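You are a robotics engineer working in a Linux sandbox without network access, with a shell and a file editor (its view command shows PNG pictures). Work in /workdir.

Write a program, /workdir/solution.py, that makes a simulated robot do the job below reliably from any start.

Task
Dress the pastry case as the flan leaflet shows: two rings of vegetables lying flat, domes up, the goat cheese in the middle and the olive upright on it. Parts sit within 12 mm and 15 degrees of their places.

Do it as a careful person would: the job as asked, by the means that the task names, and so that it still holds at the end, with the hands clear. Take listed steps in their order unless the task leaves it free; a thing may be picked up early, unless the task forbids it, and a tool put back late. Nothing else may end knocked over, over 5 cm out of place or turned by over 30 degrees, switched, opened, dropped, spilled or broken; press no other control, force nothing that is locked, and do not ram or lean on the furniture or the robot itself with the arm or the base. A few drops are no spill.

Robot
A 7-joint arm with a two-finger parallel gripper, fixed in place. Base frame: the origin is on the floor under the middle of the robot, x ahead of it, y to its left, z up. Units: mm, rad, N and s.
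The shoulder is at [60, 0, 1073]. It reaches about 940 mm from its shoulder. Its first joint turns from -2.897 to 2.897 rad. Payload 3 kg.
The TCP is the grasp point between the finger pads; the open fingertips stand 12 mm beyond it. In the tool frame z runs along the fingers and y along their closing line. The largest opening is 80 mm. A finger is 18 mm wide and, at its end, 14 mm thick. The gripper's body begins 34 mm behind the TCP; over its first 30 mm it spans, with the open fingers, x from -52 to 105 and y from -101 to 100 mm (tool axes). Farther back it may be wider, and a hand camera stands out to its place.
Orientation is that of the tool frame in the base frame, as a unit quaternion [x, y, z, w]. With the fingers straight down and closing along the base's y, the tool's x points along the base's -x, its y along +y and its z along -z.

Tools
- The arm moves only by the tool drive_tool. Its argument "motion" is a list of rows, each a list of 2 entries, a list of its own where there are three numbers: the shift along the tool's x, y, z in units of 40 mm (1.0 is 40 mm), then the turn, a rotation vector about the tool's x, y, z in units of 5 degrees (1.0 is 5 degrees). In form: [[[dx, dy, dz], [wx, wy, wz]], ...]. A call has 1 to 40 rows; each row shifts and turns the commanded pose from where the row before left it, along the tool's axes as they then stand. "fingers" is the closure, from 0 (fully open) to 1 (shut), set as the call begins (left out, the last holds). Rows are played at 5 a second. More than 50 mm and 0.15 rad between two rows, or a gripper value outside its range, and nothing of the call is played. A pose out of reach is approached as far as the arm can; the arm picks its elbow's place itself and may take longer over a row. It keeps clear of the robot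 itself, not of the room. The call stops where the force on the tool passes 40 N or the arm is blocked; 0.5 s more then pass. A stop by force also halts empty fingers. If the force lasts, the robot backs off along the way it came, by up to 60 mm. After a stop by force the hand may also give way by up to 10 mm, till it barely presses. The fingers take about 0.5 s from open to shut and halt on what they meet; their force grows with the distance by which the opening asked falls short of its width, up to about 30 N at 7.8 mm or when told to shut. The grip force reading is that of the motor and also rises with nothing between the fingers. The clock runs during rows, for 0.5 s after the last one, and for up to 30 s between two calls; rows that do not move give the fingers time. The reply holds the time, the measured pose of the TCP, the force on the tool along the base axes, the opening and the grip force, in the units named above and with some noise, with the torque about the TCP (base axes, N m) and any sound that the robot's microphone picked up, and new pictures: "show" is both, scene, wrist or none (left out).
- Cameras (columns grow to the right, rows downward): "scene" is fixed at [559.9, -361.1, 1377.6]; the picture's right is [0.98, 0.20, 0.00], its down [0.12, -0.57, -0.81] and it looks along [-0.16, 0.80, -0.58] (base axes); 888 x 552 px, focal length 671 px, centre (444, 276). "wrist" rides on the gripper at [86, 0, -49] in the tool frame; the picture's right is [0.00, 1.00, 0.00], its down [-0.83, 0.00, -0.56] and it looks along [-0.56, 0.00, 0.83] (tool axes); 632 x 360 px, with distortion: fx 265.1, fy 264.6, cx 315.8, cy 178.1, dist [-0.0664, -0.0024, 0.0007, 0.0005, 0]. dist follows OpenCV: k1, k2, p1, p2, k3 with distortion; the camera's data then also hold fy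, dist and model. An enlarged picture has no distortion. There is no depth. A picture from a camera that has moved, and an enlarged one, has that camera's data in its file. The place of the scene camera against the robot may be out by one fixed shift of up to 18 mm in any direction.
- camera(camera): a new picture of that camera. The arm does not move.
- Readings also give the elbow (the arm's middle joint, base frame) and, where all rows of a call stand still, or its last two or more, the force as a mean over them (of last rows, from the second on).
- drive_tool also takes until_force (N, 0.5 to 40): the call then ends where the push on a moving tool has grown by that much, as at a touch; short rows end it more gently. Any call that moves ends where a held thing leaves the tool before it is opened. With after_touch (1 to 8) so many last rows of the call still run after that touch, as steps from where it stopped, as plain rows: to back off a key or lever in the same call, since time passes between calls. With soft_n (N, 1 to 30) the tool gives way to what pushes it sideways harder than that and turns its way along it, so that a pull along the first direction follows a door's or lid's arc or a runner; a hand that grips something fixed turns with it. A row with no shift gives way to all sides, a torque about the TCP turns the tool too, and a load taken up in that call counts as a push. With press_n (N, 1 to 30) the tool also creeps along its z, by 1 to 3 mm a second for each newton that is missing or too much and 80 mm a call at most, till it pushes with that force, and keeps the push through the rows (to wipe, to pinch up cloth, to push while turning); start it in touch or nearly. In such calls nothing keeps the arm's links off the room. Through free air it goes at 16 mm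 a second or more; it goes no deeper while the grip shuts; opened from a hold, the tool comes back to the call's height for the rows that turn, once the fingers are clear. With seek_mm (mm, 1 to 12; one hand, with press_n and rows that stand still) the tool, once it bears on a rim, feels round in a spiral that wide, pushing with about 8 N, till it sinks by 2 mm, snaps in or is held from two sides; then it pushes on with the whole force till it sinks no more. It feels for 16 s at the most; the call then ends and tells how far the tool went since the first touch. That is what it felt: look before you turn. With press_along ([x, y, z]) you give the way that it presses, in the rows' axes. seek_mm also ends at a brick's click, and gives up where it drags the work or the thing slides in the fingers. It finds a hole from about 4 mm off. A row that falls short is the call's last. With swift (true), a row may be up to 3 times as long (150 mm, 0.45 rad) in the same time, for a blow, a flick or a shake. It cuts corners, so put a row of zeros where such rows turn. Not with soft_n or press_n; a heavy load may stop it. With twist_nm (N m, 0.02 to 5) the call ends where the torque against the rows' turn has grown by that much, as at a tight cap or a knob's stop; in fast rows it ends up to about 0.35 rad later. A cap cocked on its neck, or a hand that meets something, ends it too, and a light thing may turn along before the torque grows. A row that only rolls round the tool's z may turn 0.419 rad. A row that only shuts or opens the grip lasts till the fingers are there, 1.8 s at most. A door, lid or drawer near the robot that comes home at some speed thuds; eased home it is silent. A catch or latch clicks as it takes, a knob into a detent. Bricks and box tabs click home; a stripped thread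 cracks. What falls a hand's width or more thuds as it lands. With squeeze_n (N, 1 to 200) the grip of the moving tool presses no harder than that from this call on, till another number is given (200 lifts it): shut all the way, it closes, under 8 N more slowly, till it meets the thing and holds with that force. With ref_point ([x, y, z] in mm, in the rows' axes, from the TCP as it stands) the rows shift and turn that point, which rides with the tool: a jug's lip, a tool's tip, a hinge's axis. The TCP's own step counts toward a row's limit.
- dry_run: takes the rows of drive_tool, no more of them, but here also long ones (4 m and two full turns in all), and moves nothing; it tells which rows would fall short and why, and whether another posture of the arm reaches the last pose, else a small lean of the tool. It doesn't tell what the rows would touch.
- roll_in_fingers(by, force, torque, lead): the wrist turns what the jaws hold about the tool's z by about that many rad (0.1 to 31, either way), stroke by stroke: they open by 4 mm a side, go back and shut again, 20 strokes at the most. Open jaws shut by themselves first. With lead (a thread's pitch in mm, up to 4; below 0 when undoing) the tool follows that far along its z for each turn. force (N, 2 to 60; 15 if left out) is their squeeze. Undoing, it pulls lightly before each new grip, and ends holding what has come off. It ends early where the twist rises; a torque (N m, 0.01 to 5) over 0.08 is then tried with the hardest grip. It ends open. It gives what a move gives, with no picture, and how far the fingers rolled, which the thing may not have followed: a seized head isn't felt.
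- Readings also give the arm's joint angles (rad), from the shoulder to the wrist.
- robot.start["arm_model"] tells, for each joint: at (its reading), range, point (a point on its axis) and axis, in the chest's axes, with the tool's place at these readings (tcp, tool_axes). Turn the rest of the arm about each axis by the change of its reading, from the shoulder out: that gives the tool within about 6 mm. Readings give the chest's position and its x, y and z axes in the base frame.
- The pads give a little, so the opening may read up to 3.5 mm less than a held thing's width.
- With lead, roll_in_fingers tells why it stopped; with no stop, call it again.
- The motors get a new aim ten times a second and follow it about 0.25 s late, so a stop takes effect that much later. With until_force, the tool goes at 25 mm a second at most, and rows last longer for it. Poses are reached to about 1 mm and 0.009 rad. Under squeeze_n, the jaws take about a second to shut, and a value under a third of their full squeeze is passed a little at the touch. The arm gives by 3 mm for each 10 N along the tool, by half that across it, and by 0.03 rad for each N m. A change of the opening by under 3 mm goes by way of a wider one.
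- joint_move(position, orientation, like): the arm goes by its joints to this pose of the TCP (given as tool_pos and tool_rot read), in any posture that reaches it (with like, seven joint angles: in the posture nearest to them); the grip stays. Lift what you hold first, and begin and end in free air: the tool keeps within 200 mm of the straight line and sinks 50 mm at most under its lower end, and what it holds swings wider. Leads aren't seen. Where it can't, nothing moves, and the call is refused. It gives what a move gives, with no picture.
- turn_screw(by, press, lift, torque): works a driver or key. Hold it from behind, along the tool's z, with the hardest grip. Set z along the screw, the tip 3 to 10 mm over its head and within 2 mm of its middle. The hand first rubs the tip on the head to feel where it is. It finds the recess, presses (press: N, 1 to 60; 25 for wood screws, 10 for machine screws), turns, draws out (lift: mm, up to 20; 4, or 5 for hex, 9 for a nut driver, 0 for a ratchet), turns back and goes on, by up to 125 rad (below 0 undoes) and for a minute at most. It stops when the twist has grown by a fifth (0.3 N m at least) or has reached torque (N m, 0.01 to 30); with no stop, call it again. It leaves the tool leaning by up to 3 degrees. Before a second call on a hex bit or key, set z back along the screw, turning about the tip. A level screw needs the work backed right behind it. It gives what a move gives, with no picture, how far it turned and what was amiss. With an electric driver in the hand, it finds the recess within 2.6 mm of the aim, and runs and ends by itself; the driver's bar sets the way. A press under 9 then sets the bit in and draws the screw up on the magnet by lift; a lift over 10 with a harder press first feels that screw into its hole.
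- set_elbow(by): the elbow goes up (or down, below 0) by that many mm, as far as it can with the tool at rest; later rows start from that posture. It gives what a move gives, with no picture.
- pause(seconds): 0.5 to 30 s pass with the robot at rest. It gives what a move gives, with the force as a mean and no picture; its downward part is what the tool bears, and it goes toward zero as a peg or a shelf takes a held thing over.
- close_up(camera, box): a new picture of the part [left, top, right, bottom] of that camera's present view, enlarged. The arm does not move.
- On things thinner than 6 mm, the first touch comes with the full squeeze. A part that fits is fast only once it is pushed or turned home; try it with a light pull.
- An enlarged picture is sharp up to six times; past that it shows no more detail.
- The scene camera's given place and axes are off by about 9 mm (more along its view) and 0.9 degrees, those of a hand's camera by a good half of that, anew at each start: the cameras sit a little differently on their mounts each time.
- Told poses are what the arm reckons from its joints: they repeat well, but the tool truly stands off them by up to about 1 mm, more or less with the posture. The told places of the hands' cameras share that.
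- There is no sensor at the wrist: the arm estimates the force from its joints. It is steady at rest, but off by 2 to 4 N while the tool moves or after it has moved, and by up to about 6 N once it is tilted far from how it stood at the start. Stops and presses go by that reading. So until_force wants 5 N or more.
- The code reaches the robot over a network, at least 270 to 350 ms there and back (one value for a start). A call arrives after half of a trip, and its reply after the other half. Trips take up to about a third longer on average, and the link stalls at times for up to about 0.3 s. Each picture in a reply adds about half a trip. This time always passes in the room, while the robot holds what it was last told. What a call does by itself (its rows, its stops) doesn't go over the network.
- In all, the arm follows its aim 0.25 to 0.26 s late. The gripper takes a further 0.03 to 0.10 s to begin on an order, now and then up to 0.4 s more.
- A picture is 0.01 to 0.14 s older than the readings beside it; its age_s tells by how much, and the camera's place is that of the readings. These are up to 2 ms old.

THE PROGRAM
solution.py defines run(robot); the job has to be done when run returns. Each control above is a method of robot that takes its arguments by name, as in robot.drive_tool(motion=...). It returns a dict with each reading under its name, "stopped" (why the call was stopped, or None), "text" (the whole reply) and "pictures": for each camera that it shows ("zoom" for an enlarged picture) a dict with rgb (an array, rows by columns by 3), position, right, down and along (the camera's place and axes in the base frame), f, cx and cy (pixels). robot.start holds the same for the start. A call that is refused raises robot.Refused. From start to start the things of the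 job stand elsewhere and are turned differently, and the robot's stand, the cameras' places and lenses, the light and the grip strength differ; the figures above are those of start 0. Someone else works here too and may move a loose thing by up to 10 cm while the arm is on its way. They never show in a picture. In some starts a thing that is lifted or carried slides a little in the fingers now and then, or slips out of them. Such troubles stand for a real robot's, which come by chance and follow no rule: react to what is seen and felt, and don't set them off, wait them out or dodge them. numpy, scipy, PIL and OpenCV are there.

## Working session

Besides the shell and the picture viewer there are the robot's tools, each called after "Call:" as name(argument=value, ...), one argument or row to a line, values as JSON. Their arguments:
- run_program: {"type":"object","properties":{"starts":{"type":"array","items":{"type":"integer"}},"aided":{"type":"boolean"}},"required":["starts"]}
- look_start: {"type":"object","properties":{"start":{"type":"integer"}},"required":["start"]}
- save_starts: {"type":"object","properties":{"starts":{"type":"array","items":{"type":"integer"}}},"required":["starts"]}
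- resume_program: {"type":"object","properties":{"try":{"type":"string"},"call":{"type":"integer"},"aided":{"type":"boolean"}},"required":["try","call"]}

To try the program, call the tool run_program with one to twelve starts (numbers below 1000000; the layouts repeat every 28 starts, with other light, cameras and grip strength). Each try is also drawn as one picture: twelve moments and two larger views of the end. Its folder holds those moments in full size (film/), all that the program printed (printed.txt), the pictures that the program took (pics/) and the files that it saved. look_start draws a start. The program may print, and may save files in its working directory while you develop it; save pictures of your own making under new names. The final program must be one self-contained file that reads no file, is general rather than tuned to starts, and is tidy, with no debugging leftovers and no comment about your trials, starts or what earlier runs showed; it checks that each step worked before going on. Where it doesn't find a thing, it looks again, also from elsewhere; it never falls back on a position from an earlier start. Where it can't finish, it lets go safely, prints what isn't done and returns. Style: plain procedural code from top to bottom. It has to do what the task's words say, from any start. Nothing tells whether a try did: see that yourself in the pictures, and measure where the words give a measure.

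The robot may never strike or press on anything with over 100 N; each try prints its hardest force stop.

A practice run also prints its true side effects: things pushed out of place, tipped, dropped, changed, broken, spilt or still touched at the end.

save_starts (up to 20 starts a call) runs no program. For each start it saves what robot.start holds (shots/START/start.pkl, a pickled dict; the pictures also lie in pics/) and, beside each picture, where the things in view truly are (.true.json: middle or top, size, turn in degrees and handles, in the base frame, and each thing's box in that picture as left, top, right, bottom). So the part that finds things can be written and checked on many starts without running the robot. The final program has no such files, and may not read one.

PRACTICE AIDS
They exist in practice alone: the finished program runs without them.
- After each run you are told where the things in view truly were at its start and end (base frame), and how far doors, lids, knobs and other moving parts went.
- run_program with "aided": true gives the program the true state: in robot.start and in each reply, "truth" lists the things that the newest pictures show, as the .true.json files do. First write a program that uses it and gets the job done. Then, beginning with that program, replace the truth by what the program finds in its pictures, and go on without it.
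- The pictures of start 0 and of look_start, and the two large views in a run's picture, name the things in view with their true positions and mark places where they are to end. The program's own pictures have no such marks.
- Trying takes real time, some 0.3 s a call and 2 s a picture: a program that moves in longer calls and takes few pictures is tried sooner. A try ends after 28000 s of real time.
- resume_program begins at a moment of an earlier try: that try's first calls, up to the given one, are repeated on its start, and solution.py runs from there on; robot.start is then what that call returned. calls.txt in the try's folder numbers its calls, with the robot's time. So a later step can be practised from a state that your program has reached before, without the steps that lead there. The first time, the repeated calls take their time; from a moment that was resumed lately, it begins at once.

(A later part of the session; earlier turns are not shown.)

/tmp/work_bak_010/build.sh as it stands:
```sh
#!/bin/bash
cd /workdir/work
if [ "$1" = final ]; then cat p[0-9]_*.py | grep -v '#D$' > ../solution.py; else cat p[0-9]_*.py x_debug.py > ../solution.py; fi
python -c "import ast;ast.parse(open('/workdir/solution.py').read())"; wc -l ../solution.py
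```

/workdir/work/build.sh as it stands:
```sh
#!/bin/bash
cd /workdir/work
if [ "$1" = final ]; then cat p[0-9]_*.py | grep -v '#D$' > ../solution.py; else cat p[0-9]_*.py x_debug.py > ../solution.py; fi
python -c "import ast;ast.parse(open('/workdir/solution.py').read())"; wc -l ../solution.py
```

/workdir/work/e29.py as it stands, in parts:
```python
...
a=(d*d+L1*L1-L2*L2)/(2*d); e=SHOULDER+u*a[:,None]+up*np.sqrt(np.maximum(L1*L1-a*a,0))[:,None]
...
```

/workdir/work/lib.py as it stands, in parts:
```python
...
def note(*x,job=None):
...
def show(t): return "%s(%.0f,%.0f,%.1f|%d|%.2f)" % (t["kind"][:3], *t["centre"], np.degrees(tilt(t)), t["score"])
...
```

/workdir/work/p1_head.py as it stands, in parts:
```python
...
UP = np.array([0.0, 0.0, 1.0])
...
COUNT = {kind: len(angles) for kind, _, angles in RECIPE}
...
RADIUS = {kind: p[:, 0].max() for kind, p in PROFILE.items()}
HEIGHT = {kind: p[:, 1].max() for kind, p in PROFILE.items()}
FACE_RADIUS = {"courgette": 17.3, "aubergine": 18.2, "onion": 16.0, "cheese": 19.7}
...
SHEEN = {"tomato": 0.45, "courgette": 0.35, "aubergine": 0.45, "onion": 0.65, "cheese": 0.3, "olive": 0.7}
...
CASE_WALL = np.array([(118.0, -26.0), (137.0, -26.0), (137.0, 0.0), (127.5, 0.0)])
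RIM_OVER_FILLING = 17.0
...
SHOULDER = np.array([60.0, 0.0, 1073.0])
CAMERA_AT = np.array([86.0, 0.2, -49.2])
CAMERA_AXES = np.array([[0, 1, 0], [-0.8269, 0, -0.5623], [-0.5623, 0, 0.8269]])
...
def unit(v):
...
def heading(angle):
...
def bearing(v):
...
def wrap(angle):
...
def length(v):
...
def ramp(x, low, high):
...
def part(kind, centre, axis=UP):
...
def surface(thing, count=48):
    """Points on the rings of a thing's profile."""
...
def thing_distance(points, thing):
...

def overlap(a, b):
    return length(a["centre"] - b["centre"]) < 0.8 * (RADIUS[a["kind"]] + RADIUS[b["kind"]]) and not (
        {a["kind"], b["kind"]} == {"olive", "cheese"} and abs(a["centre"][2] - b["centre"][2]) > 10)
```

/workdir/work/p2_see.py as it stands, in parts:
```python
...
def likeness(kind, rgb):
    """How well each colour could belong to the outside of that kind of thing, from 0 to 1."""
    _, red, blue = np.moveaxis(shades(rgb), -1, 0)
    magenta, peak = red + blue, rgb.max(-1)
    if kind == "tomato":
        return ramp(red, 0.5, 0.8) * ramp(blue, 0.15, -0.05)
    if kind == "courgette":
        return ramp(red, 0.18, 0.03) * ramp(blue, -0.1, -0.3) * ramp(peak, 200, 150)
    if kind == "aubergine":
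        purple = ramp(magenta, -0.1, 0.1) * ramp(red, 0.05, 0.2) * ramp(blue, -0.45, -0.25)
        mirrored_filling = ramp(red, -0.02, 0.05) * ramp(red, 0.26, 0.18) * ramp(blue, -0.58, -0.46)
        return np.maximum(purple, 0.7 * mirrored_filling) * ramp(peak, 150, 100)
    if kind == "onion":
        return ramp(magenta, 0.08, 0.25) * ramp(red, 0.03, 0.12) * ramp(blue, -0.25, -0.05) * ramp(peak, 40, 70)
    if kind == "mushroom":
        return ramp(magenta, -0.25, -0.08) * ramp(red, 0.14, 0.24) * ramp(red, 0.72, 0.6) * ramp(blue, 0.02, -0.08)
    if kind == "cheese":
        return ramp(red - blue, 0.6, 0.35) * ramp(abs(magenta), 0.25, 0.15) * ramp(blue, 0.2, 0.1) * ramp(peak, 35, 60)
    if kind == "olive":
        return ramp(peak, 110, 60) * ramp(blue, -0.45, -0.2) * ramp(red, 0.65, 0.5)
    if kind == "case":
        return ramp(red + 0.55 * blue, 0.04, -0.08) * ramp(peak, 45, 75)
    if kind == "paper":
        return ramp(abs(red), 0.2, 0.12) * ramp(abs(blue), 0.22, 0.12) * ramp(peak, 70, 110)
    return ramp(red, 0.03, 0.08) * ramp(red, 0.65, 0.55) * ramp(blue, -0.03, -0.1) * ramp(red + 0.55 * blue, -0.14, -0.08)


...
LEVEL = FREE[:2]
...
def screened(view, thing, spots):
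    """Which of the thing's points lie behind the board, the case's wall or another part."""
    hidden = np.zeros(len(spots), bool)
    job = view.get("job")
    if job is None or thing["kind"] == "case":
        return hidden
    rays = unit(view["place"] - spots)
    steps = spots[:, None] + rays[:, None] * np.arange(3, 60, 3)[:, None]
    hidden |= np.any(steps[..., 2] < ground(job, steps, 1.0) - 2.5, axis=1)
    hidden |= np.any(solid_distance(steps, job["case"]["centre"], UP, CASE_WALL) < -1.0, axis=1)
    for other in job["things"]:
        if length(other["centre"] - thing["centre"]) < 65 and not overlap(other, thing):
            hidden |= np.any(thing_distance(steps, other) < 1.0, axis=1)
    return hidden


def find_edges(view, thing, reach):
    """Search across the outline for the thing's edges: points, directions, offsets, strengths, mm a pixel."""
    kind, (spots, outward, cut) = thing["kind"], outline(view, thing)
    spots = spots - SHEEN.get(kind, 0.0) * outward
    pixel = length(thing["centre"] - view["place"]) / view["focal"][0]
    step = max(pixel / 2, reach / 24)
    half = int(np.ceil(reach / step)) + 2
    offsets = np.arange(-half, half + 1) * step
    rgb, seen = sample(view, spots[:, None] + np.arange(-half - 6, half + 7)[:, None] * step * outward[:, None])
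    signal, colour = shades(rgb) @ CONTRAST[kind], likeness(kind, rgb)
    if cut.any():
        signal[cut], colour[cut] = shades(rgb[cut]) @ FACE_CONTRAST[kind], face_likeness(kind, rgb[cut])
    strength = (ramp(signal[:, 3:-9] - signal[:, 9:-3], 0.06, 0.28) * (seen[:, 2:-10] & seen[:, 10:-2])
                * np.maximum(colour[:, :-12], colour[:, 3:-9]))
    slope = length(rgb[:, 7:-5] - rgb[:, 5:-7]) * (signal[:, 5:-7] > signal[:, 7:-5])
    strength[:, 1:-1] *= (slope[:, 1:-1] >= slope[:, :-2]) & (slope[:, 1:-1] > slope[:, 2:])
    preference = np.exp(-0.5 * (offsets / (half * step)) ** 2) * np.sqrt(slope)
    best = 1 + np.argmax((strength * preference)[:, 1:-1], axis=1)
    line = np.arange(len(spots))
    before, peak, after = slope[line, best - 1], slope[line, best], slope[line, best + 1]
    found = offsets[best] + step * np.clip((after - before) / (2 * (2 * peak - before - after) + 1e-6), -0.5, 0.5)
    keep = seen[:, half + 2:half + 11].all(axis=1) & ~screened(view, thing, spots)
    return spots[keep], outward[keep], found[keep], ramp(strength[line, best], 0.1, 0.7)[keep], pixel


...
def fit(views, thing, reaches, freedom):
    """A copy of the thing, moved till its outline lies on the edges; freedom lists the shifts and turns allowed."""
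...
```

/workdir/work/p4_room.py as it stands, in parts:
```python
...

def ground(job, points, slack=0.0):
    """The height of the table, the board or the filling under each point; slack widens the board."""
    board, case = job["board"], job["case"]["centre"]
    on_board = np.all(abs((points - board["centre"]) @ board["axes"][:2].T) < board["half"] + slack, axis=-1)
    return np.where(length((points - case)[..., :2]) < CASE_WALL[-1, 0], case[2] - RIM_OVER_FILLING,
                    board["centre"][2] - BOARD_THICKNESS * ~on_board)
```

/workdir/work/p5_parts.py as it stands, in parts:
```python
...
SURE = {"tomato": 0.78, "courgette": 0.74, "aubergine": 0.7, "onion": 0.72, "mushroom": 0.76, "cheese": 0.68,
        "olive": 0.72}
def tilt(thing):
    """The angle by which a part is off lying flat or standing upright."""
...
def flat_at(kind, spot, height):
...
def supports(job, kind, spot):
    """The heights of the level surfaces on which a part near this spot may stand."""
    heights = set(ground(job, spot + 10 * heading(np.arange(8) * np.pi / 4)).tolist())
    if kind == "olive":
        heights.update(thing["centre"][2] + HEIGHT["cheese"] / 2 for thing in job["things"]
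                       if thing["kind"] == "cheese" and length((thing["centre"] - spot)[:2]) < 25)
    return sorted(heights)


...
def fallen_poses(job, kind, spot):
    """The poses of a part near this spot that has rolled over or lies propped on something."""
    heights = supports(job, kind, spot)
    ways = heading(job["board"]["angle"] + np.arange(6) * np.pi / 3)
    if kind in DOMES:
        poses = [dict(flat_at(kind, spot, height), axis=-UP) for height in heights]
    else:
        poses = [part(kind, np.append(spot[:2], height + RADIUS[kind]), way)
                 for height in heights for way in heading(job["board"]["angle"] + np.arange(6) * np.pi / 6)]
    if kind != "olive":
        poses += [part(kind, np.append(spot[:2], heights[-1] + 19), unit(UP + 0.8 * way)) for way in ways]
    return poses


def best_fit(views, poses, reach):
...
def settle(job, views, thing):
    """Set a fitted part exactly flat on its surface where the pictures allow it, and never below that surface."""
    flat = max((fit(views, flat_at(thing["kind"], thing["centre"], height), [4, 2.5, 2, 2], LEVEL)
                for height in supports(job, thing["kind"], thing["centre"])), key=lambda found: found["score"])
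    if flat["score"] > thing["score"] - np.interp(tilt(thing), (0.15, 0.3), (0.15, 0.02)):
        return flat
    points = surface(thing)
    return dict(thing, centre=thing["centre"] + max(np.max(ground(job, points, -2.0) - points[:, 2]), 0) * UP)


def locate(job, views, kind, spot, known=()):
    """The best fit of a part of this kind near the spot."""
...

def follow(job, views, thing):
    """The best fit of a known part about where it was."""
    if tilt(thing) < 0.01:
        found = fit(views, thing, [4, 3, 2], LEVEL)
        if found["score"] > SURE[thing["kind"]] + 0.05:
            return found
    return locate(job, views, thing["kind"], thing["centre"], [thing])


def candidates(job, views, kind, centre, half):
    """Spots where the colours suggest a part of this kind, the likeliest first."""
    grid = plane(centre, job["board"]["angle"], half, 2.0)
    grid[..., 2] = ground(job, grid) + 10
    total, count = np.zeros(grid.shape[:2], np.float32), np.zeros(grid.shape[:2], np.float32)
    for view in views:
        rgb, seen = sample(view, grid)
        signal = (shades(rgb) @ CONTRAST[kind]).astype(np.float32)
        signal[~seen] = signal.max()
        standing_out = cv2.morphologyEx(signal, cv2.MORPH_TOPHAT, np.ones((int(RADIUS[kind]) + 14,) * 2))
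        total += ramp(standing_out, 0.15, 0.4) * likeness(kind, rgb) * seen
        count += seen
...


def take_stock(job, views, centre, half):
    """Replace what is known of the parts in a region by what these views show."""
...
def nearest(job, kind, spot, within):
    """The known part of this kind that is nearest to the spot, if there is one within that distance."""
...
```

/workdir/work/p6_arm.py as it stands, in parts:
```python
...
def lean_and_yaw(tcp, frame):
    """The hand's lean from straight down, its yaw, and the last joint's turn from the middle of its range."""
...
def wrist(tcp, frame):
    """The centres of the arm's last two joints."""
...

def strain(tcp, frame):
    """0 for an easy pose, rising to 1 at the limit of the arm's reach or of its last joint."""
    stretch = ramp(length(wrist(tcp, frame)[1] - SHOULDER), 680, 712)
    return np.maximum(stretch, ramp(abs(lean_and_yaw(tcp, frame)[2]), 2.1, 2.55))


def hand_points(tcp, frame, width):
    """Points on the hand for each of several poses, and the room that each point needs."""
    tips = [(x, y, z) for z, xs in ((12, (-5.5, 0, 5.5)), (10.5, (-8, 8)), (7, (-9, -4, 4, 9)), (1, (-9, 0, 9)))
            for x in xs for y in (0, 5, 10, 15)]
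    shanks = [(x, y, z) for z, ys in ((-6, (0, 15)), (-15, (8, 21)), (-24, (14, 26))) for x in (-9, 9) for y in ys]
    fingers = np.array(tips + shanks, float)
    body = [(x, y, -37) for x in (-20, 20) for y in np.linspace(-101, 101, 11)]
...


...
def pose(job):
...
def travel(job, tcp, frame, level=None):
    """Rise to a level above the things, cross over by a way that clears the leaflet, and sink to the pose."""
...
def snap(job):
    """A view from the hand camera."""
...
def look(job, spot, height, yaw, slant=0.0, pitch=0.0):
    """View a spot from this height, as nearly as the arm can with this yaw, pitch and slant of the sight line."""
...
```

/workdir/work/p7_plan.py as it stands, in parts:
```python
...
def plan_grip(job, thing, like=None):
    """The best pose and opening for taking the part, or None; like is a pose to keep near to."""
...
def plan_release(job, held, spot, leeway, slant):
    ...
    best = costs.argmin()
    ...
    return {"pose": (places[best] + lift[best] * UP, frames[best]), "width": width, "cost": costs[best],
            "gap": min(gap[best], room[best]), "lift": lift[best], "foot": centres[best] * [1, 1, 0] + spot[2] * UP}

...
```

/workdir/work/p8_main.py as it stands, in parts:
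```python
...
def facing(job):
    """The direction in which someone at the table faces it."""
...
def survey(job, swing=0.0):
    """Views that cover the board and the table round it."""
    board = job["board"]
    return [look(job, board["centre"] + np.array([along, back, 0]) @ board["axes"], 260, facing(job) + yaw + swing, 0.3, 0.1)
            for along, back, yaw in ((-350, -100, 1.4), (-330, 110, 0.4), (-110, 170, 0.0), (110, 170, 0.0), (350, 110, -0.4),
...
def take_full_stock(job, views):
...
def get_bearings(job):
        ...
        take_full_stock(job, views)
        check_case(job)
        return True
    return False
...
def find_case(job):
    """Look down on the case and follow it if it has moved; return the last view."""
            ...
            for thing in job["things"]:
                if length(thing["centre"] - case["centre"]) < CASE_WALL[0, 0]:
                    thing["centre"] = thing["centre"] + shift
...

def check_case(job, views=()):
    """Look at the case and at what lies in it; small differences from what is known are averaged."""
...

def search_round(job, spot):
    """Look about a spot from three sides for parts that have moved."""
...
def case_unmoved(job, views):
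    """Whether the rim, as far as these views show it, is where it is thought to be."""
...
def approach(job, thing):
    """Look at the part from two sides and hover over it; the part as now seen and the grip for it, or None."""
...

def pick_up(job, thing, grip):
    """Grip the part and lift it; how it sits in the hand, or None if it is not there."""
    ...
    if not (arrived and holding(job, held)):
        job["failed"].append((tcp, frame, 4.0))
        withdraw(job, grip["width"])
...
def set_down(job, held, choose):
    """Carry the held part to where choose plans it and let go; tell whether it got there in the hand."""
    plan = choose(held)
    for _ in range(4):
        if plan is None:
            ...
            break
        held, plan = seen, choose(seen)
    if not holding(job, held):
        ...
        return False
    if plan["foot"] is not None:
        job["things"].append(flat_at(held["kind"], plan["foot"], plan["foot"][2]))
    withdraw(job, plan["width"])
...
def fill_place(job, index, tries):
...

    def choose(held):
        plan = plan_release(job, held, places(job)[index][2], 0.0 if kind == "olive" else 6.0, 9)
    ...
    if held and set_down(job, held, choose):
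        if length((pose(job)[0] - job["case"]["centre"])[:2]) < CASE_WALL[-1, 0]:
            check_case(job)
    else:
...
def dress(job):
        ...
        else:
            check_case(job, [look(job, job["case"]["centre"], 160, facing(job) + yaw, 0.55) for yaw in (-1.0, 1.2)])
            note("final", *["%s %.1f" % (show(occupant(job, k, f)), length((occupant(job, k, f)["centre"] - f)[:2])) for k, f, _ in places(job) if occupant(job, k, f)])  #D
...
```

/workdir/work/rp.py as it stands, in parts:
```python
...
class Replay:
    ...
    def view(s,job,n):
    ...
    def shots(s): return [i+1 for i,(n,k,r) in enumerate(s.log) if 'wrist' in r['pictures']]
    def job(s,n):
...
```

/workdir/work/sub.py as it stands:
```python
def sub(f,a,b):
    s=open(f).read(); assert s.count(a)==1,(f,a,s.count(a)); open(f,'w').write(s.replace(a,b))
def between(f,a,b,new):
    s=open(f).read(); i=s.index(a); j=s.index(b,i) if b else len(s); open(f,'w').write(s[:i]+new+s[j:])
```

```bash
cd /workdir/work && python - <<'EOF'
from sub import *
between('p1_head.py','def overlap(',None,'''def overlap(a, b):
    """Whether two parts would take up the same room."""
    def core(thing):
        return np.vstack([thing["centre"], 0.4 * thing["centre"] + 0.6 * surface(thing, 12)])

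    return length(a["centre"] - b["centre"]) < 36 and min(
        thing_distance(core(a), b).min(), thing_distance(core(b), a).min()) < -1.0


''')
sub('p2_see.py','''        if length(other["centre"] - thing["centre"]) < 65 and not overlap(other, thing):''','''        apart = other["centre"] - thing["centre"]
        if length(apart) < 65 and (abs(apart[2]) > 13 or length(apart) > 0.65 * (RADIUS[other["kind"]] + RADIUS[thing["kind"]])):''')
sub('p2_see.py','''    spots = spots - SHEEN.get(kind, 0.0) * outward
    pixel = length(thing["centre"] - view["place"]) / view["focal"][0]
''','''    pixel = length(thing["centre"] - view["place"]) / view["focal"][0]
    # From close by, the onion's outermost ring looks like a part of its skin.
    inset = SHEEN.get(kind, 0.0) + cut * (kind == "onion") * np.interp(pixel, (0.4, 1.2), (1.1, 0.0))
    spots = spots - inset[:, None] * outward
''')
between('p5_parts.py','    if kind == "olive":\n        heights.update','    return sorted(heights)','''    heights.update(thing["centre"][2] + HEIGHT[thing["kind"]] / 2 for thing in job["things"]
                   if thing["kind"] in FACE_RADIUS and tilt(thing) < 0.1 and length((thing["centre"] - spot)[:2]) < 25
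                   and ((kind, thing["kind"]) == ("olive", "cheese") or spot[2] > thing["centre"][2] + 10))
''')
sub('p5_parts.py','''    if kind != "olive":
        poses += [part(kind, np.append(spot[:2], heights[-1] + 19), unit(UP + 0.8 * way)) for way in ways]
''','''    if kind != "olive":
        poses += [part(kind, np.append(spot[:2], heights[-1] + 19), unit(UP + 0.8 * way)) for way in ways]
    if in_case(job, spot):
        poses.append(flat_at(kind, spot, heights[0] + 17))
''')
sub('p5_parts.py','''    if flat["score"] > thing["score"] - np.interp''','''    if flat["score"] > thing["score"] - np.interp''')
between('p5_parts.py','def follow(','def candidates(','''def shows(view, thing):
    """Whether this view shows the part clearly about where it is thought to be; glare can blot it out."""
    return fit([view], thing, [4, 2.5, 2], LEVEL)["score"] > SURE[thing["kind"]] - 0.22


def follow(job, views, thing):
    """The best fit of a known part about where it was."""
    views = [view for view in views if shows(view, thing)] or views
    if tilt(thing) < 0.01:
        found = fit(views, thing, [4, 3, 2], LEVEL)
        if found["score"] > SURE[thing["kind"]]:
            return found
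    return locate(job, views, thing["kind"], thing["centre"], [thing])


''')
sub('p4_room.py','''def ground(job''','''def in_case(job, points):
    return length((points - job["case"]["centre"])[..., :2]) < CASE_WALL[-1, 0]


def ground(job''')
sub('p4_room.py','''np.where(length((points - case)[..., :2]) < CASE_WALL[-1, 0], case[2] - RIM_OVER_FILLING,''','''np.where(in_case(job, points), job["case"]["centre"][2] - RIM_OVER_FILLING,''')
sub('p4_room.py','''    board, case = job["board"], job["case"]["centre"]
''','''    board = job["board"]
''')
between('p6_arm.py','def strain(','def hand_points(','''def strain(tcp, frame):
    """0 for an easy pose, rising to 1 at the limit of the arm's reach or of its last two joints."""
    reach = wrist(tcp, frame)[1] - SHOULDER
    span = length(reach)
    droop = np.arccos(np.clip((span ** 2 + FOREARM ** 2 - UPPER_ARM ** 2) / (2 * span * FOREARM), -1, 1))
    forearm = np.arcsin(reach[..., 2] / span) - droop
    pointing = np.arctan2(frame[..., 2, 2], np.sum(frame[..., 2] * heading(bearing(reach)), axis=-1))
    return np.max([ramp(span, 680, 712), ramp(wrap(pointing - forearm), 0.1, 0.33),
                   ramp(abs(lean_and_yaw(tcp, frame)[2]), 2.1, 2.55)], axis=0)


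''')
sub('p1_head.py','CAMERA_AT = ','UPPER_ARM, FOREARM = 326.6, 392.8\nCAMERA_AT = ')
between('p8_main.py','def check_case(','def search_round(','''def check_case(job, sides=0):
    """Look at the case from above, and from the sides too till every part in it has shown clearly."""
    views = [find_case(job)]
    inside = [thing for thing in job["things"] if in_case(job, thing["centre"])]
    doubtful = [thing for thing in inside if not shows(views[0], thing)]
    yaw = lean_and_yaw(*pose(job))[1]
    for yaw in sorted(facing(job) + np.array([-1.0, 0.2, 1.4]), key=lambda side: abs(side - yaw)):
        if not doubtful and len(views) > sides:
            break
        views.append(look(job, job["case"]["centre"], 170, yaw, 0.5))
        doubtful = [thing for thing in doubtful if not shows(views[-1], thing)]
    take_stock(job, views, job["case"]["centre"], (135, 135))
    for thing in job["things"]:
        for old in inside:
            if length(thing["centre"] - old["centre"]) < 3 and max(tilt(thing), tilt(old)) < 0.01:
                thing["centre"] = 0.6 * old["centre"] + 0.4 * thing["centre"]
    note("in case", len(views), *map(show, doubtful), "|", *[show(t) for t in job["things"] if in_case(job, t["centre"]) and (t["score"] < SURE[t["kind"]] - 0.15 or tilt(t) > 0.01)], len(job["things"]))  #D


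''')
sub('p8_main.py','''check_case(job, [look(job, job["case"]["centre"], 160, facing(job) + yaw, 0.55) for yaw in (-1.0, 1.2)])''','check_case(job, 3)')
sub('p8_main.py','''        if length((pose(job)[0] - job["case"]["centre"])[:2]) < CASE_WALL[-1, 0]:
''','''        if in_case(job, pose(job)[0]):
''')
sub('p8_main.py','''                if length(thing["centre"] - case["centre"]) < CASE_WALL[0, 0]:''','''                if length(thing["centre"] - case["centre"]) < CASE_WALL[0, 0]:''')
EOF
sed -n '/^def approach/,/^def withdraw/p' p8_main.py | head -5; python e29.py >/dev/null; cat > e31.py <<'EOF'
from rp import *
A=[]
for run in ('010_start6','011_start6','011_start8','011_start1'):
    for name,k,r in Replay(run).log:
        if 'joint angles' in r: A.append(r['tool_pos']+r['tool_rot']+r['joint angles'])
A=np.array(A); s=strain(A[:,:3],Rotation.from_quat(A[:,3:7]).as_matrix())
for lo in np.arange(-.6,0,.1):
    k=(A[:,12]>=lo)&(A[:,12]<lo+.1); print('%.1f'%lo,k.sum(),np.sort(s[k]))
print((s>=1).sum())
EOF
python e31.py
```

```text
def approach(job, thing):
    """Look at the part from two sides and hover over it; the part as now seen and the grip for it, or None."""
    kind, spot = thing["kind"], thing["centre"]
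    grip = plan_grip(job, thing)
    yaw = lean_and_yaw(*grip["pose"])[1] if grip else facing(job)
-0.6 9 [0.79 1.   1.   1.   1.   1.   1.   1.   1.  ]
-0.5 19 [0.17 0.39 0.39 0.52 0.52 0.63 0.63 0.64 0.66 0.68 0.75 0.75 0.79 0.79 1.   1.   1.   1.   1.  ]
-0.4 6 [0.   0.26 0.27 0.29 0.29 0.29]
-0.3 4 [0.   0.   0.   0.72]
-0.2 4 [0. 0. 0. 0.]
-0.1 4 [0. 0. 0. 0.]
24
```

```bash
cd /workdir/work && python - <<'EOF'
from sub import *
between('p8_main.py','def approach(','def pick_up(','''def approach(job, thing):
    """Look at the part from two sides and hover over it; the part as now seen and the grip for it, or None."""
    kind, spot = thing["kind"], thing["centre"]
    grip = plan_grip(job, thing)
    yaw = lean_and_yaw(*grip["pose"])[1] if grip else facing(job)
    side = yaw - np.sign(yaw - bearing(spot) - np.pi / 4) * 1.2
    views = [look(job, spot, 150, side, 0.45, 0.1)]
    if kind == "olive" or not shows(views[0], thing):
        views.append(look(job, spot, 150, side + 0.6, 0.1, 0.1))
    hover = None
    for _ in range(4):
        if not case_unmoved(job, views[-1:]):
            check_case(job)
            return None
        if hover and fit(views[-1:], thing, [4, 2.5, 2], LEVEL)["score"] < 0.3:
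            job["failed"].append((*grip["pose"], 3.0))
            views = views[-1:]
        take_stock(job, views, spot, (75, 75))
        thing = nearest(job, kind, spot, 25)
        if thing is None:
            if sum(other["kind"] == kind for other in job["things"]) < COUNT[kind]:
                search_round(job, spot)
            return None
        grip = plan_grip(job, thing, grip and grip["pose"])
        if grip is None:
            return None
        tcp, frame = grip["pose"]
        if hover and length(tcp + 55 * UP - hover[0]) < 12 and np.sum(frame * hover[1]) > 2.9:
            return thing, grip
        hover = (tcp + 55 * UP, frame)
        if not travel(job, *hover):
            job["failed"].append((tcp, frame, 10.0))
        views.append(snap(job))
    return None


''')
sub('p8_main.py','job["failed"].append((tcp, frame, 4.0))','job["failed"].append((tcp, frame, 4.0 if arrived else 8.0))')
sub('p8_main.py','plan = choose(held)\n','plan = choose(job, held)\n')
sub('p8_main.py','seen, choose(seen)','seen, choose(job, seen)')
sub('p8_main.py','def choose(held):','def choose(job, held):')
sub('p8_main.py','''    if plan["foot"] is not None:
''','''    if pose(job)[0][2] > plan["pose"][0][2] + 7 and choose is not plan_parking:
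        return set_down(job, held, plan_parking)
    if plan["foot"] is not None:
''')
sub('p8_main.py','''        if in_case(job, pose(job)[0]):
            check_case(job)
''','''        check_case(job)
''')
sub('p7_plan.py','''"gap": min(gap[best], room[best]),''','''"gap": min(gap[best], room[best]),''')
EOF
cat > e32.py <<'EOF'
# the stacked onions of run 011 start 1
from rp import *
import lib
R=Replay('011_start1'); j=R.job(353)
vs=[R.view(j,n) for n in R.shots() if 356<n<=374]; t0=time.process_time()
take_full_stock(j,vs); print(len(j['things']),*[show(t) for t in j['things'] if t['kind']=='onion'],time.process_time()-t0)
take_full_stock(j,vs); print(len(j['things']),*[show(t) for t in j['things'] if t['kind']=='onion'],time.process_time()-t0)
EOF
python e32.py;  python e19.py 0 > o1.txt & python e19.py 1 > o2.txt; wait; cat o1.txt o2.txt | cut -c1-40
```

```text
19 oni(440,526,780.4|0|0.76) oni(354,503,797.3|0|0.59) 1.9869675879999997
19 oni(440,526,780.4|0|0.76) oni(355,503,780.4|0|0.61) 4.719578342
0 20 cpu 8 err max 2.8 mean 2.3 tom 0.90
4 20 cpu 7 err max 1.6 mean 1.2 tom 0.93
8 20 cpu 7 err max 1.6 mean 0.9 tom 0.89
10 20 cpu 6 err max 2.1 mean 1.7 tom 0.9
13 20 cpu 6 err max 1.4 mean 1.1 tom 0.8
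3 20 cpu 9 err max 2.1 mean 1.6 tom 0.89
6 20 cpu 7 err max 1.3 mean 0.7 tom 0.93
9 20 cpu 6 err max 1.8 mean 1.3 tom 0.93
12 20 cpu 6 err max 2.5 mean 1.7 tom 0.8
```

```bash
cd /workdir/work && python - <<'EOF'
from sub import *
between('p5_parts.py','    flat = max((fit(views, flat_at(','    points = surface(thing)','''    flats = [flat_at(thing["kind"], thing["centre"], height) for height in supports(job, thing["kind"], thing["centre"])]
    flat = max((fit(views, start, [4, 2.5, 2, 2], LEVEL) for start in flats), key=lambda found: found["score"])
    allowance = 0.15 * ramp(tilt(thing), 0.3, 0.15) * ramp(abs(flat["centre"][2] - thing["centre"][2]), 9, 5) + 0.02
    if flat["score"] > thing["score"] - allowance:
        return flat
''')
EOF
python e32.py; ./build.sh
```

```text
19 oni(440,526,780.4|0|0.76) oni(354,503,797.3|0|0.59) 1.859477364
19 oni(440,526,780.4|0|0.76) oni(355,503,780.4|0|0.61) 4.352554813
1352 ../solution.py
```

Call:
run_program(
  starts=[1,0,2,3,4,5,7,9],
)

```text
start 1: the program ran to its end; ended at 846 s after 424 calls; force stops 0; side effects: none; picture: runs/012_start1/film.png
truly, at the start (base frame, mm): pastry case middle [403.0, 488.0, 775.0], turned -45.0 degrees; tomato half middle [152.0, 487.0, 768.0], turned 114.0 degrees; courgette round middle [117.0, 609.0, 770.0], turned 93.0 degrees; aubergine round middle [531.0, 223.0, 770.0], turned -162.0 degrees; tomato half middle [183.0, 556.0, 772.0], turned 116.0 degrees; courgette round middle [179.0, 668.0, 770.0], turned -82.0 degrees; aubergine round middle [322.0, 320.0, 766.0], turned -156.0 degrees; tomato half middle [282.0, 654.0, 772.0], turned 155.0 degrees; courgette round middle [494.0, 660.0, 758.0], turned -21.0 degrees; aubergine round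 middle [588.0, 109.0, 770.0], turned 32.0 degrees; tomato half middle [550.0, 601.0, 766.0], turned 3.0 degrees; courgette round middle [441.0, 705.0, 765.0], turned -22.0 degrees; aubergine round middle [625.0, 380.0, 770.0], turned -63.0 degrees; onion round middle [721.0, 303.0, 770.0], turned 57.0 degrees; mushroom cap middle [51.0, 589.0, 766.0], turned -49.0 degrees; onion round middle [665.0, 497.0, 758.0], turned -23.0 degrees
truly, at the end (base frame, mm): pastry case middle [403.0, 488.0, 775.0], turned -45.0 degrees; tomato half middle [335.0, 421.0, 781.0], turned 112.0 degrees; courgette round middle [379.0, 397.0, 779.0], turned 163.0 degrees; aubergine round middle [315.0, 469.0, 779.0], turned -107.0 degrees; tomato half middle [335.0, 556.0, 781.0], turned 167.0 degrees; courgette round middle [311.0, 512.0, 779.0], turned -179.0 degrees; aubergine round middle [377.0, 575.0, 779.0], turned 127.0 degrees; tomato half middle [469.0, 557.0, 781.0], turned 80.0 degrees; courgette round middle [495.0, 466.0, 779.0], turned -64.0 degrees; aubergine round middle [427.0, 403.0, 779.0], turned -65.0 degrees; tomato half middle [472.0, 420.0, 781.0], turned -75.0 degrees; courgette round middle [426.0, 580.0, 779.0], turned -151.0 degrees; aubergine round middle [491.0, 509.0, 779.0], turned -91.0 degrees; onion round middle [416.0, 442.0, 779.0], turned 94.0 degrees; mushroom cap middle [367.0, 450.0, 780.0], turned -51.0 degrees; onion round middle [440.0, 522.0, 779.0], turned -25.0 degrees
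The flan is dressed.

start 0: the program ran to its end; ended at 885 s after 447 calls; force stops 0; side effects: none; picture: runs/012_start0/film.png
truly, at the start (base frame, mm): pastry case middle [493.0, 499.0, 775.0], turned 41.0 degrees; tomato half middle [284.0, 442.0, 772.0], turned -63.0 degrees; courgette round middle [186.0, 458.0, 766.0], turned -97.0 degrees; aubergine round middle [597.0, 185.0, 770.0], turned 143.0 degrees; tomato half middle [223.0, 523.0, 772.0], turned -156.0 degrees; courgette round middle [275.0, 578.0, 770.0], turned -98.0 degrees; aubergine round middle [667.0, 119.0, 770.0], turned -12.0 degrees; tomato half middle [340.0, 599.0, 772.0], turned -47.0 degrees; courgette round middle [264.0, 685.0, 770.0], turned -22.0 degrees; aubergine round middle [320.0, 373.0, 770.0], turned -134.0 degrees; tomato half middle [438.0, 719.0, 760.0], turned 112.0 degrees; courgette round middle [313.0, 727.0, 770.0], turned 136.0 degrees; aubergine round middle [744.0, 417.0, 758.0], turned 140.0 degrees; onion round middle [363.0, 307.0, 770.0], turned -99.0 degrees; onion round middle [678.0, 240.0, 770.0], turned 54.0 degrees; mushroom cap middle [154.0, 684.0, 771.0], turned 40.0 degrees
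truly, at the end (base frame, mm): pastry case middle [493.0, 499.0, 775.0], turned 41.0 degrees; tomato half middle [425.0, 568.0, 781.0], turned -6.0 degrees; courgette round middle [470.0, 407.0, 779.0], turned -48.0 degrees; aubergine round middle [407.0, 473.0, 779.0], turned 158.0 degrees; tomato half middle [424.0, 431.0, 781.0], turned 146.0 degrees; courgette round middle [585.0, 477.0, 779.0], turned 25.0 degrees; aubergine round middle [519.0, 413.0, 779.0], turned -88.0 degrees; tomato half middle [560.0, 432.0, 781.0], turned -92.0 degrees; courgette round middle [399.0, 522.0, 779.0], turned -124.0 degrees; aubergine round middle [469.0, 586.0, 779.0], turned -82.0 degrees; tomato half middle [560.0, 568.0, 781.0], turned 114.0 degrees; courgette round middle [516.0, 592.0, 779.0], turned 64.0 degrees; aubergine round middle [580.0, 524.0, 779.0], turned 162.0 degrees; onion round middle [532.0, 538.0, 779.0], turned -153.0 degrees; mushroom cap middle [456.0, 463.0, 780.0], turned 172.0 degrees; onion round middle [446.0, 514.0, 779.0], turned 35.0 degrees
The flan is dressed.

start 2: the program ran to its end; ended at 886 s after 440 calls; force stops 0; side effects: none; picture: runs/012_start2/film.png
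truly, at the start (base frame, mm): pastry case middle [509.0, 382.0, 775.0], turned -45.0 degrees; tomato half middle [291.0, 448.0, 772.0], turned 141.0 degrees; courgette round middle [224.0, 503.0, 770.0], turned 93.0 degrees; aubergine round middle [766.0, 407.0, 758.0], turned 143.0 degrees; tomato half middle [555.0, 612.0, 760.0], turned -17.0 degrees; courgette round middle [239.0, 401.0, 765.0], turned 67.0 degrees; aubergine round middle [608.0, 180.0, 770.0], turned 123.0 degrees; tomato half middle [399.0, 559.0, 772.0], turned 86.0 degrees; courgette round middle [335.0, 615.0, 770.0], turned -22.0 degrees; aubergine round middle [827.0, 122.0, 770.0], turned 33.0 degrees; tomato half middle [449.0, 605.0, 772.0], turned -38.0 degrees; courgette round middle [384.0, 656.0, 770.0], turned 136.0 degrees; aubergine round middle [689.0, 472.0, 758.0], turned -131.0 degrees; onion round middle [684.0, 54.0, 770.0], turned -19.0 degrees; mushroom cap middle [290.0, 352.0, 766.0], turned -41.0 degrees; onion round middle [568.0, 73.0, 765.0], turned -141.0 degrees
truly, at the end (base frame, mm): pastry case middle [509.0, 382.0, 775.0], turned -45.0 degrees; tomato half middle [441.0, 314.0, 781.0], turned 96.0 degrees; courgette round middle [419.0, 405.0, 779.0], turned 171.0 degrees; aubergine round middle [485.0, 469.0, 779.0], turned 22.0 degrees; tomato half middle [578.0, 314.0, 781.0], turned 43.0 degrees; courgette round middle [601.0, 359.0, 779.0], turned 28.0 degrees; aubergine round middle [420.0, 360.0, 779.0], turned 103.0 degrees; tomato half middle [443.0, 448.0, 781.0], turned 131.0 degrees; courgette round middle [487.0, 289.0, 779.0], turned -94.0 degrees; aubergine round middle [536.0, 294.0, 779.0], turned 116.0 degrees; tomato half middle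 [577.0, 450.0, 781.0], turned -84.0 degrees; courgette round middle [532.0, 474.0, 779.0], turned -146.0 degrees; aubergine round middle [596.0, 408.0, 779.0], turned 86.0 degrees; onion round middle [524.0, 334.0, 779.0], turned 43.0 degrees; mushroom cap middle [494.0, 429.0, 780.0], turned 20.0 degrees; onion round middle [461.0, 395.0, 779.0], turned 169.0 degrees
The flan is dressed.

start 3: the program ran to its end; ended at 1004 s after 513 calls; force stops 0; side effects: none; picture: runs/012_start3/film.png
truly, at the start (base frame, mm): pastry case middle [438.0, 382.0, 775.0], turned -45.0 degrees; tomato half middle [220.0, 448.0, 772.0], turned 141.0 degrees; courgette round middle [153.0, 503.0, 770.0], turned 93.0 degrees; aubergine round middle [540.0, 230.0, 770.0], turned 5.0 degrees; tomato half middle [273.0, 498.0, 772.0], turned 39.0 degrees; courgette round middle [214.0, 562.0, 770.0], turned -82.0 degrees; aubergine round middle [636.0, 327.0, 770.0], turned 52.0 degrees; tomato half middle [436.0, 630.0, 769.0], turned -86.0 degrees; courgette round middle [264.0, 615.0, 770.0], turned -22.0 degrees; aubergine round middle [747.0, 65.0, 766.0], turned -76.0 degrees; tomato half middle [529.0, 574.0, 760.0], turned -22.0 degrees; courgette round middle [175.0, 396.0, 766.0], turned 98.0 degrees; aubergine round middle [803.0, 216.0, 770.0], turned -173.0 degrees; onion round middle [672.0, 175.0, 770.0], turned 114.0 degrees; mushroom cap middle [103.0, 559.0, 771.0], turned -117.0 degrees; onion round middle [523.0, 156.0, 770.0], turned 46.0 degrees
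truly, at the end (base frame, mm): pastry case middle [438.0, 382.0, 775.0], turned -45.0 degrees; tomato half middle [373.0, 315.0, 781.0], turned 74.0 degrees; courgette round middle [416.0, 288.0, 779.0], turned 171.0 degrees; aubergine round middle [419.0, 470.0, 779.0], turned 68.0 degrees; tomato half middle [371.0, 449.0, 781.0], turned -11.0 degrees; courgette round middle [348.0, 403.0, 779.0], turned 176.0 degrees; aubergine round middle [527.0, 406.0, 779.0], turned 30.0 degrees; tomato half middle [508.0, 450.0, 781.0], turned -84.0 degrees; courgette round middle [463.0, 471.0, 779.0], turned 56.0 degrees; aubergine round middle [460.0, 292.0, 779.0], turned -59.0 degrees; tomato half middle [507.0, 314.0, 781.0], turned 38.0 degrees; courgette round middle [533.0, 358.0, 779.0], turned 58.0 degrees; aubergine round middle [354.0, 357.0, 779.0], turned 139.0 degrees; onion round middle [391.0, 394.0, 779.0], turned -168.0 degrees; mushroom cap middle [403.0, 342.0, 780.0], turned -35.0 degrees; onion round middle [474.0, 416.0, 779.0], turned 153.0 degrees
The flan is dressed.

start 4: the program ran to its end; ended at 1545 s after 785 calls; force stops 0; side effects: none; picture: runs/012_start4/film.png
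truly, at the start (base frame, mm): pastry case middle [509.0, 382.0, 775.0], turned -45.0 degrees; tomato half middle [264.0, 409.0, 772.0], turned 40.0 degrees; courgette round middle [224.0, 503.0, 770.0], turned 93.0 degrees; aubergine round middle [849.0, 118.0, 770.0], turned -14.0 degrees; tomato half middle [324.0, 484.0, 772.0], turned 140.0 degrees; courgette round middle [513.0, 642.0, 758.0], turned -38.0 degrees; aubergine round middle [790.0, 158.0, 770.0], turned -157.0 degrees; tomato half middle [406.0, 543.0, 772.0], turned -71.0 degrees; courgette round middle [335.0, 615.0, 770.0], turned -22.0 degrees; aubergine round middle [742.0, 90.0, 770.0], turned -87.0 degrees; tomato half middle [449.0, 605.0, 772.0], turned -38.0 degrees; courgette round middle [384.0, 656.0, 770.0], turned 136.0 degrees; aubergine round middle [779.0, 277.0, 770.0], turned 57.0 degrees; onion round middle [481.0, 163.0, 766.0], turned -38.0 degrees; mushroom cap middle [174.0, 559.0, 771.0], turned -117.0 degrees; onion round middle [639.0, 199.0, 770.0], turned -122.0 degrees
truly, at the end (base frame, mm): pastry case middle [509.0, 382.0, 775.0], turned -45.0 degrees; tomato half middle [442.0, 313.0, 781.0], turned -5.0 degrees; courgette round middle [416.0, 404.0, 779.0], turned 171.0 degrees; aubergine round middle [533.0, 293.0, 779.0], turned -134.0 degrees; tomato half middle [438.0, 450.0, 781.0], turned -176.0 degrees; courgette round middle [602.0, 360.0, 779.0], turned -83.0 degrees; aubergine round middle [484.0, 468.0, 779.0], turned 105.0 degrees; tomato half middle [577.0, 314.0, 781.0], turned -11.0 degrees; courgette round middle [486.0, 290.0, 779.0], turned -89.0 degrees; aubergine round middle [422.0, 356.0, 779.0], turned 78.0 degrees; tomato half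 middle [576.0, 449.0, 781.0], turned -91.0 degrees; courgette round middle [532.0, 475.0, 779.0], turned -177.0 degrees; aubergine round middle [598.0, 402.0, 779.0], turned 21.0 degrees; onion round middle [460.0, 395.0, 779.0], turned 128.0 degrees; mushroom cap middle [472.0, 344.0, 780.0], turned -153.0 degrees; onion round middle [522.0, 333.0, 779.0], turned -52.0 degrees
The flan is dressed.

start 5: the program ran to its end; ended at 878 s after 436 calls; force stops 0; side effects: none; picture: runs/012_start5/film.png
truly, at the start (base frame, mm): pastry case middle [403.0, 417.0, 775.0], turned -45.0 degrees; tomato half middle [185.0, 484.0, 772.0], turned 141.0 degrees; courgette round middle [117.0, 538.0, 770.0], turned 93.0 degrees; aubergine round middle [582.0, 265.0, 770.0], turned 34.0 degrees; tomato half middle [237.0, 533.0, 772.0], turned 39.0 degrees; courgette round middle [179.0, 597.0, 770.0], turned -82.0 degrees; aubergine round middle [639.0, 387.0, 770.0], turned -111.0 degrees; tomato half middle [282.0, 583.0, 772.0], turned 155.0 degrees; courgette round middle [342.0, 652.0, 770.0], turned 80.0 degrees; aubergine round middle [735.0, 202.0, 770.0], turned -46.0 degrees; tomato half middle [494.0, 589.0, 766.0], turned -48.0 degrees; courgette round middle [424.0, 669.0, 758.0], turned 151.0 degrees; aubergine round middle [562.0, 518.0, 764.0], turned 7.0 degrees; onion round middle [542.0, 103.0, 770.0], turned 174.0 degrees; mushroom cap middle [201.0, 370.0, 766.0], turned -20.0 degrees; onion round middle [686.0, 161.0, 770.0], turned 56.0 degrees
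truly, at the end (base frame, mm): pastry case middle [403.0, 417.0, 775.0], turned -45.0 degrees; tomato half middle [334.0, 348.0, 781.0], turned 94.0 degrees; courgette round middle [380.0, 325.0, 779.0], turned 21.0 degrees; aubergine round middle [315.0, 396.0, 779.0], turned 103.0 degrees; tomato half middle [335.0, 485.0, 781.0], turned 97.0 degrees; courgette round middle [310.0, 439.0, 779.0], turned -4.0 degrees; aubergine round middle [377.0, 505.0, 779.0], turned 151.0 degrees; tomato half middle [470.0, 486.0, 781.0], turned 104.0 degrees; courgette round middle [425.0, 510.0, 779.0], turned 158.0 degrees; aubergine round middle [428.0, 331.0, 779.0], turned 42.0 degrees; tomato half middle [470.0, 351.0, 781.0], turned 25.0 degrees; courgette round middle [495.0, 395.0, 779.0], turned 92.0 degrees; aubergine round middle [491.0, 438.0, 779.0], turned 21.0 degrees; onion round middle [356.0, 430.0, 779.0], turned 60.0 degrees; mushroom cap middle [452.0, 404.0, 780.0], turned -71.0 degrees; onion round middle [416.0, 372.0, 779.0], turned 111.0 degrees
The flan is dressed.

start 7: the program ran to its end; ended at 943 s after 469 calls; force stops 0; side effects: none; picture: runs/012_start7/film.png
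truly, at the start (base frame, mm): pastry case middle [297.0, 453.0, 775.0], turned -45.0 degrees; tomato half middle [27.0, 478.0, 769.0], turned -30.0 degrees; courgette round middle [11.0, 574.0, 770.0], turned 93.0 degrees; aubergine round middle [437.0, 164.0, 770.0], turned -136.0 degrees; tomato half middle [131.0, 568.0, 772.0], turned 39.0 degrees; courgette round middle [73.0, 632.0, 770.0], turned -82.0 degrees; aubergine round middle [564.0, 435.0, 766.0], turned 56.0 degrees; tomato half middle [201.0, 612.0, 772.0], turned -9.0 degrees; courgette round middle [123.0, 685.0, 770.0], turned -22.0 degrees; aubergine round middle [604.0, 257.0, 770.0], turned -17.0 degrees; tomato half middle [237.0, 676.0, 772.0], turned -38.0 degrees; courgette round middle [319.0, 686.0, 765.0], turned -55.0 degrees; aubergine round middle [501.0, 216.0, 770.0], turned -96.0 degrees; onion round middle [455.0, 88.0, 770.0], turned -18.0 degrees; mushroom cap middle [-38.0, 630.0, 771.0], turned -117.0 degrees; onion round middle [334.0, 190.0, 770.0], turned 2.0 degrees
truly, at the end (base frame, mm): pastry case middle [297.0, 453.0, 775.0], turned -45.0 degrees; tomato half middle [229.0, 386.0, 781.0], turned -28.0 degrees; courgette round middle [275.0, 359.0, 779.0], turned 20.0 degrees; aubergine round middle [211.0, 428.0, 779.0], turned -112.0 degrees; tomato half middle [229.0, 520.0, 781.0], turned 38.0 degrees; courgette round middle [204.0, 476.0, 779.0], turned -4.0 degrees; aubergine round middle [386.0, 474.0, 779.0], turned 66.0 degrees; tomato half middle [364.0, 384.0, 781.0], turned 29.0 degrees; courgette round middle [321.0, 545.0, 779.0], turned -94.0 degrees; aubergine round middle [320.0, 365.0, 779.0], turned -92.0 degrees; tomato half middle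 [364.0, 520.0, 781.0], turned -83.0 degrees; courgette round middle [390.0, 430.0, 779.0], turned -85.0 degrees; aubergine round middle [276.0, 541.0, 779.0], turned -18.0 degrees; onion round middle [310.0, 405.0, 779.0], turned 68.0 degrees; mushroom cap middle [261.0, 415.0, 780.0], turned -65.0 degrees; onion round middle [333.0, 488.0, 779.0], turned -59.0 degrees
The flan is dressed.

start 9: the program ran to its end; ended at 842 s after 424 calls; force stops 0; side effects: none; picture: runs/012_start9/film.png
truly, at the start (base frame, mm): pastry case middle [368.0, 382.0, 775.0], turned -45.0 degrees; tomato half middle [139.0, 424.0, 772.0], turned 33.0 degrees; courgette round middle [82.0, 503.0, 770.0], turned 93.0 degrees; aubergine round middle [532.0, 170.0, 770.0], turned -122.0 degrees; tomato half middle [213.0, 490.0, 772.0], turned 102.0 degrees; courgette round middle [143.0, 562.0, 770.0], turned -82.0 degrees; aubergine round middle [605.0, 212.0, 770.0], turned -101.0 degrees; tomato half middle [278.0, 547.0, 772.0], turned -77.0 degrees; courgette round middle [194.0, 615.0, 770.0], turned -22.0 degrees; aubergine round middle [599.0, 67.0, 770.0], turned -61.0 degrees; tomato half middle [308.0, 605.0, 772.0], turned -38.0 degrees; courgette round middle [344.0, 654.0, 766.0], turned -142.0 degrees; aubergine round middle [523.0, 485.0, 765.0], turned -61.0 degrees; onion round middle [677.0, 260.0, 770.0], turned 119.0 degrees; mushroom cap middle [32.0, 559.0, 771.0], turned -117.0 degrees; onion round middle [647.0, 151.0, 770.0], turned 146.0 degrees
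truly, at the end (base frame, mm): pastry case middle [368.0, 382.0, 775.0], turned -45.0 degrees; tomato half middle [302.0, 315.0, 781.0], turned -13.0 degrees; courgette round middle [346.0, 289.0, 779.0], turned 21.0 degrees; aubergine round middle [349.0, 471.0, 779.0], turned -52.0 degrees; tomato half middle [301.0, 449.0, 781.0], turned -161.0 degrees; courgette round middle [277.0, 404.0, 779.0], turned -3.0 degrees; aubergine round middle [283.0, 357.0, 779.0], turned -168.0 degrees; tomato half middle [436.0, 314.0, 781.0], turned -32.0 degrees; courgette round middle [392.0, 474.0, 779.0], turned 55.0 degrees; aubergine round middle [389.0, 292.0, 779.0], turned -149.0 degrees; tomato half middle [438.0, 451.0, 781.0], turned -88.0 degrees; courgette round middle [461.0, 358.0, 779.0], turned -178.0 degrees; aubergine round middle [456.0, 406.0, 779.0], turned -47.0 degrees; onion round middle [317.0, 395.0, 779.0], turned 92.0 degrees; mushroom cap middle [332.0, 343.0, 780.0], turned -64.0 degrees; onion round middle [382.0, 330.0, 779.0], turned -122.0 degrees
The flan is dressed.
```

```bash
cd /workdir/work; python summ.py $(ls ../runs | grep ^012); ls -la --time-style=full-iso ../runs/012_start*/out.txt | awk '{print $7,$9}'
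```

```text
## 012_start0 [447] cpu 108.264458691
STOCK STOCK | 39:tom0 | 57:tom1 | 75:tom2 | 93:tom3 slid(3) | 113:cou4 | 131:cou5 | 149:cou6 | 167:cou7 | 185:aub8 | 203:aub9 | 223:aub10 | 241:aub11 slid(-0) | 259:oni12 slid(-2) | 277:oni13 slid(-2) | 297:oni14 slid(-1) | 317:mus15 | 335:mus16 | 355:mus17 | 373:che18 LOST SEARC | 396:che18.1 | 416:oli19 FINAL
## 012_start1 [424] cpu 115.253547574
STOCK STOCK | 39:tom0 | 57:tom1 | 75:tom2 | 93:tom3 slid(4) | 111:cou4 | 129:cou5 slid(1) | 147:cou6 slid(-0) | 165:cou7 | 183:aub8 | 201:aub9 | 219:aub10 slid(-1) | 239:aub11 | 257:oni12 | 275:oni13 | 293:oni14 | 313:mus15 | 333:mus16 | 353:mus17 | 371:che18 slid(4) slid(-5) | 393:oli19 FINAL
## 012_start2 [440] cpu 111.310247195
STOCK STOCK | 39:tom0 | 57:tom1 | 75:tom2 slid(-6) | 93:tom3 | 111:cou4 | 129:cou5 | 147:cou6 | 165:cou7 | 183:aub8 | 201:aub9 | 219:aub9.1 | 237:aub10 | 255:aub11 | 273:oni12 | 293:oni13 slid(-2) | 313:oni14 slid(-2) | 331:mus15 | 349:mus16 | 369:mus17 slid(-8) | 389:che18 | 409:oli19 FINAL
## 012_start3 [513] cpu 142.88721628899998
STOCK STOCK | 39:tom0 | 57:tom1 | 75:tom2 slid(-3) | 95:tom3 slid(9) | 115:cou4 | 133:cou5 | 151:cou6 | 169:cou7 | 187:aub8 | 205:aub9 | 225:aub10 | 243:aub11 | 263:oni12 slid(-2) | 283:oni13 | 303:oni14 | 323:mus15 | 343:mus16 | 363:mus17 slid(3) | 383:che18 | 401:mus15.1 | 421:oni13.1 slid(-2) | 441:oni13.2 slid(-2) STOP | 461:oni13.3 STOCK | 484:oli19 FINAL
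## 012_start4 [785] cpu 242.933483376
STOCK STOCK | 39:tom0 STOP LOST SEARC | 60:tom0.1 | 78:tom1 | 110:tom2 | 128:tom3 | 146:cou4 slid(-1) CASE11.8  7.9  0.  CASE14.7 -1.2  0.  CASE14.5 -0.6  0.  CASE14.3 -1.2  0.  | 195:cou5 | 213:cou6 | 231:cou7 | 249:aub8 | 297:aub9 CASE13.3 -3.   0.  | 327:aub10 | 381:aub11 | 399:oni12 CASE14.1 -2.1  0.  CASE14.  -2.4  0.  CASE13.7 -1.4  0.  | 459:oni13 slid(1) STOP | 485:oni14 | 505:mus15 slid(-2) CASE13.5 -4.2  0.  CASE14.2 -1.5  0.  STOP LOST SEARC | 552:mus15.1 slid(-2) CASE14.1 -4.2  0.  CASE14.2 -3.3  0.  CASE14.3 -4.   0.  CASE13.7 -4.7  0.  | 614:oni13.1 slid(-1) STOP | 640:mus16 slid(-1) | 684:mus17 slid(-2) | 706:che18 slid(1) | 728:oli19 | 752:oli19.1 FINAL
## 012_start5 [436] cpu 111.655561546
STOCK STOCK | 39:tom0 | 57:tom1 | 75:tom2 | 93:tom3 | 97:tom3.1 | 115:cou4 | 133:cou5 | 151:cou6 | 169:cou7 | 187:aub8 | 205:aub9 | 223:aub10 slid(-1) | 241:aub11 | 259:oni12 slid(-2) | 279:oni13 slid(-2) STOP | 297:oni14 slid(-2) STOP | 315:mus15 | 335:mus16 | 353:mus16.1 | 371:mus17 | 389:che18 | 407:oli19 FINAL
## 012_start7 [469] cpu 119.463019168
STOCK STOCK | 39:tom0 | 57:tom1 | 75:tom2 STOP LOST SEARC | 94:tom2.1 | 112:tom3 | 132:cou4 | 150:cou5 | 168:cou6 | 186:cou7 | 204:aub8 slid(1) | 222:aub9 | 240:aub10 | 258:aub11 | 276:oni12 | 294:oni13 | 314:oni13.1 | 336:oni14 | 340:oni14.1 | 360:mus15 | 380:mus16 | 400:mus17 | 420:che18 | 440:oli19 FINAL
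## 012_start9 [424] cpu 112.893551693
STOCK STOCK | 39:tom0 | 57:tom1 slid(10) | 77:tom2 | 95:tom3 slid(10) | 115:cou4 | 133:cou5 | 151:cou6 | 169:cou7 | 187:aub8 | 205:aub9 | 223:aub10 | 241:aub11 | 259:oni12 | 277:oni13 slid(-1) | 297:oni14 | 317:mus15 | 337:mus16 | 357:mus17 slid(-1) | 377:che18 | 395:oli19 FINAL
15:25:29.583441862 ../runs/012_start0/out.txt
15:24:35.588487016 ../runs/012_start1/out.txt
15:24:48.596486432 ../runs/012_start2/out.txt
15:28:58.500519987 ../runs/012_start3/out.txt
15:41:01.030309584 ../runs/012_start4/out.txt
15:24:48.877495209 ../runs/012_start5/out.txt
15:25:36.537414580 ../runs/012_start7/out.txt
15:24:26.004961004 ../runs/012_start9/out.txt
```

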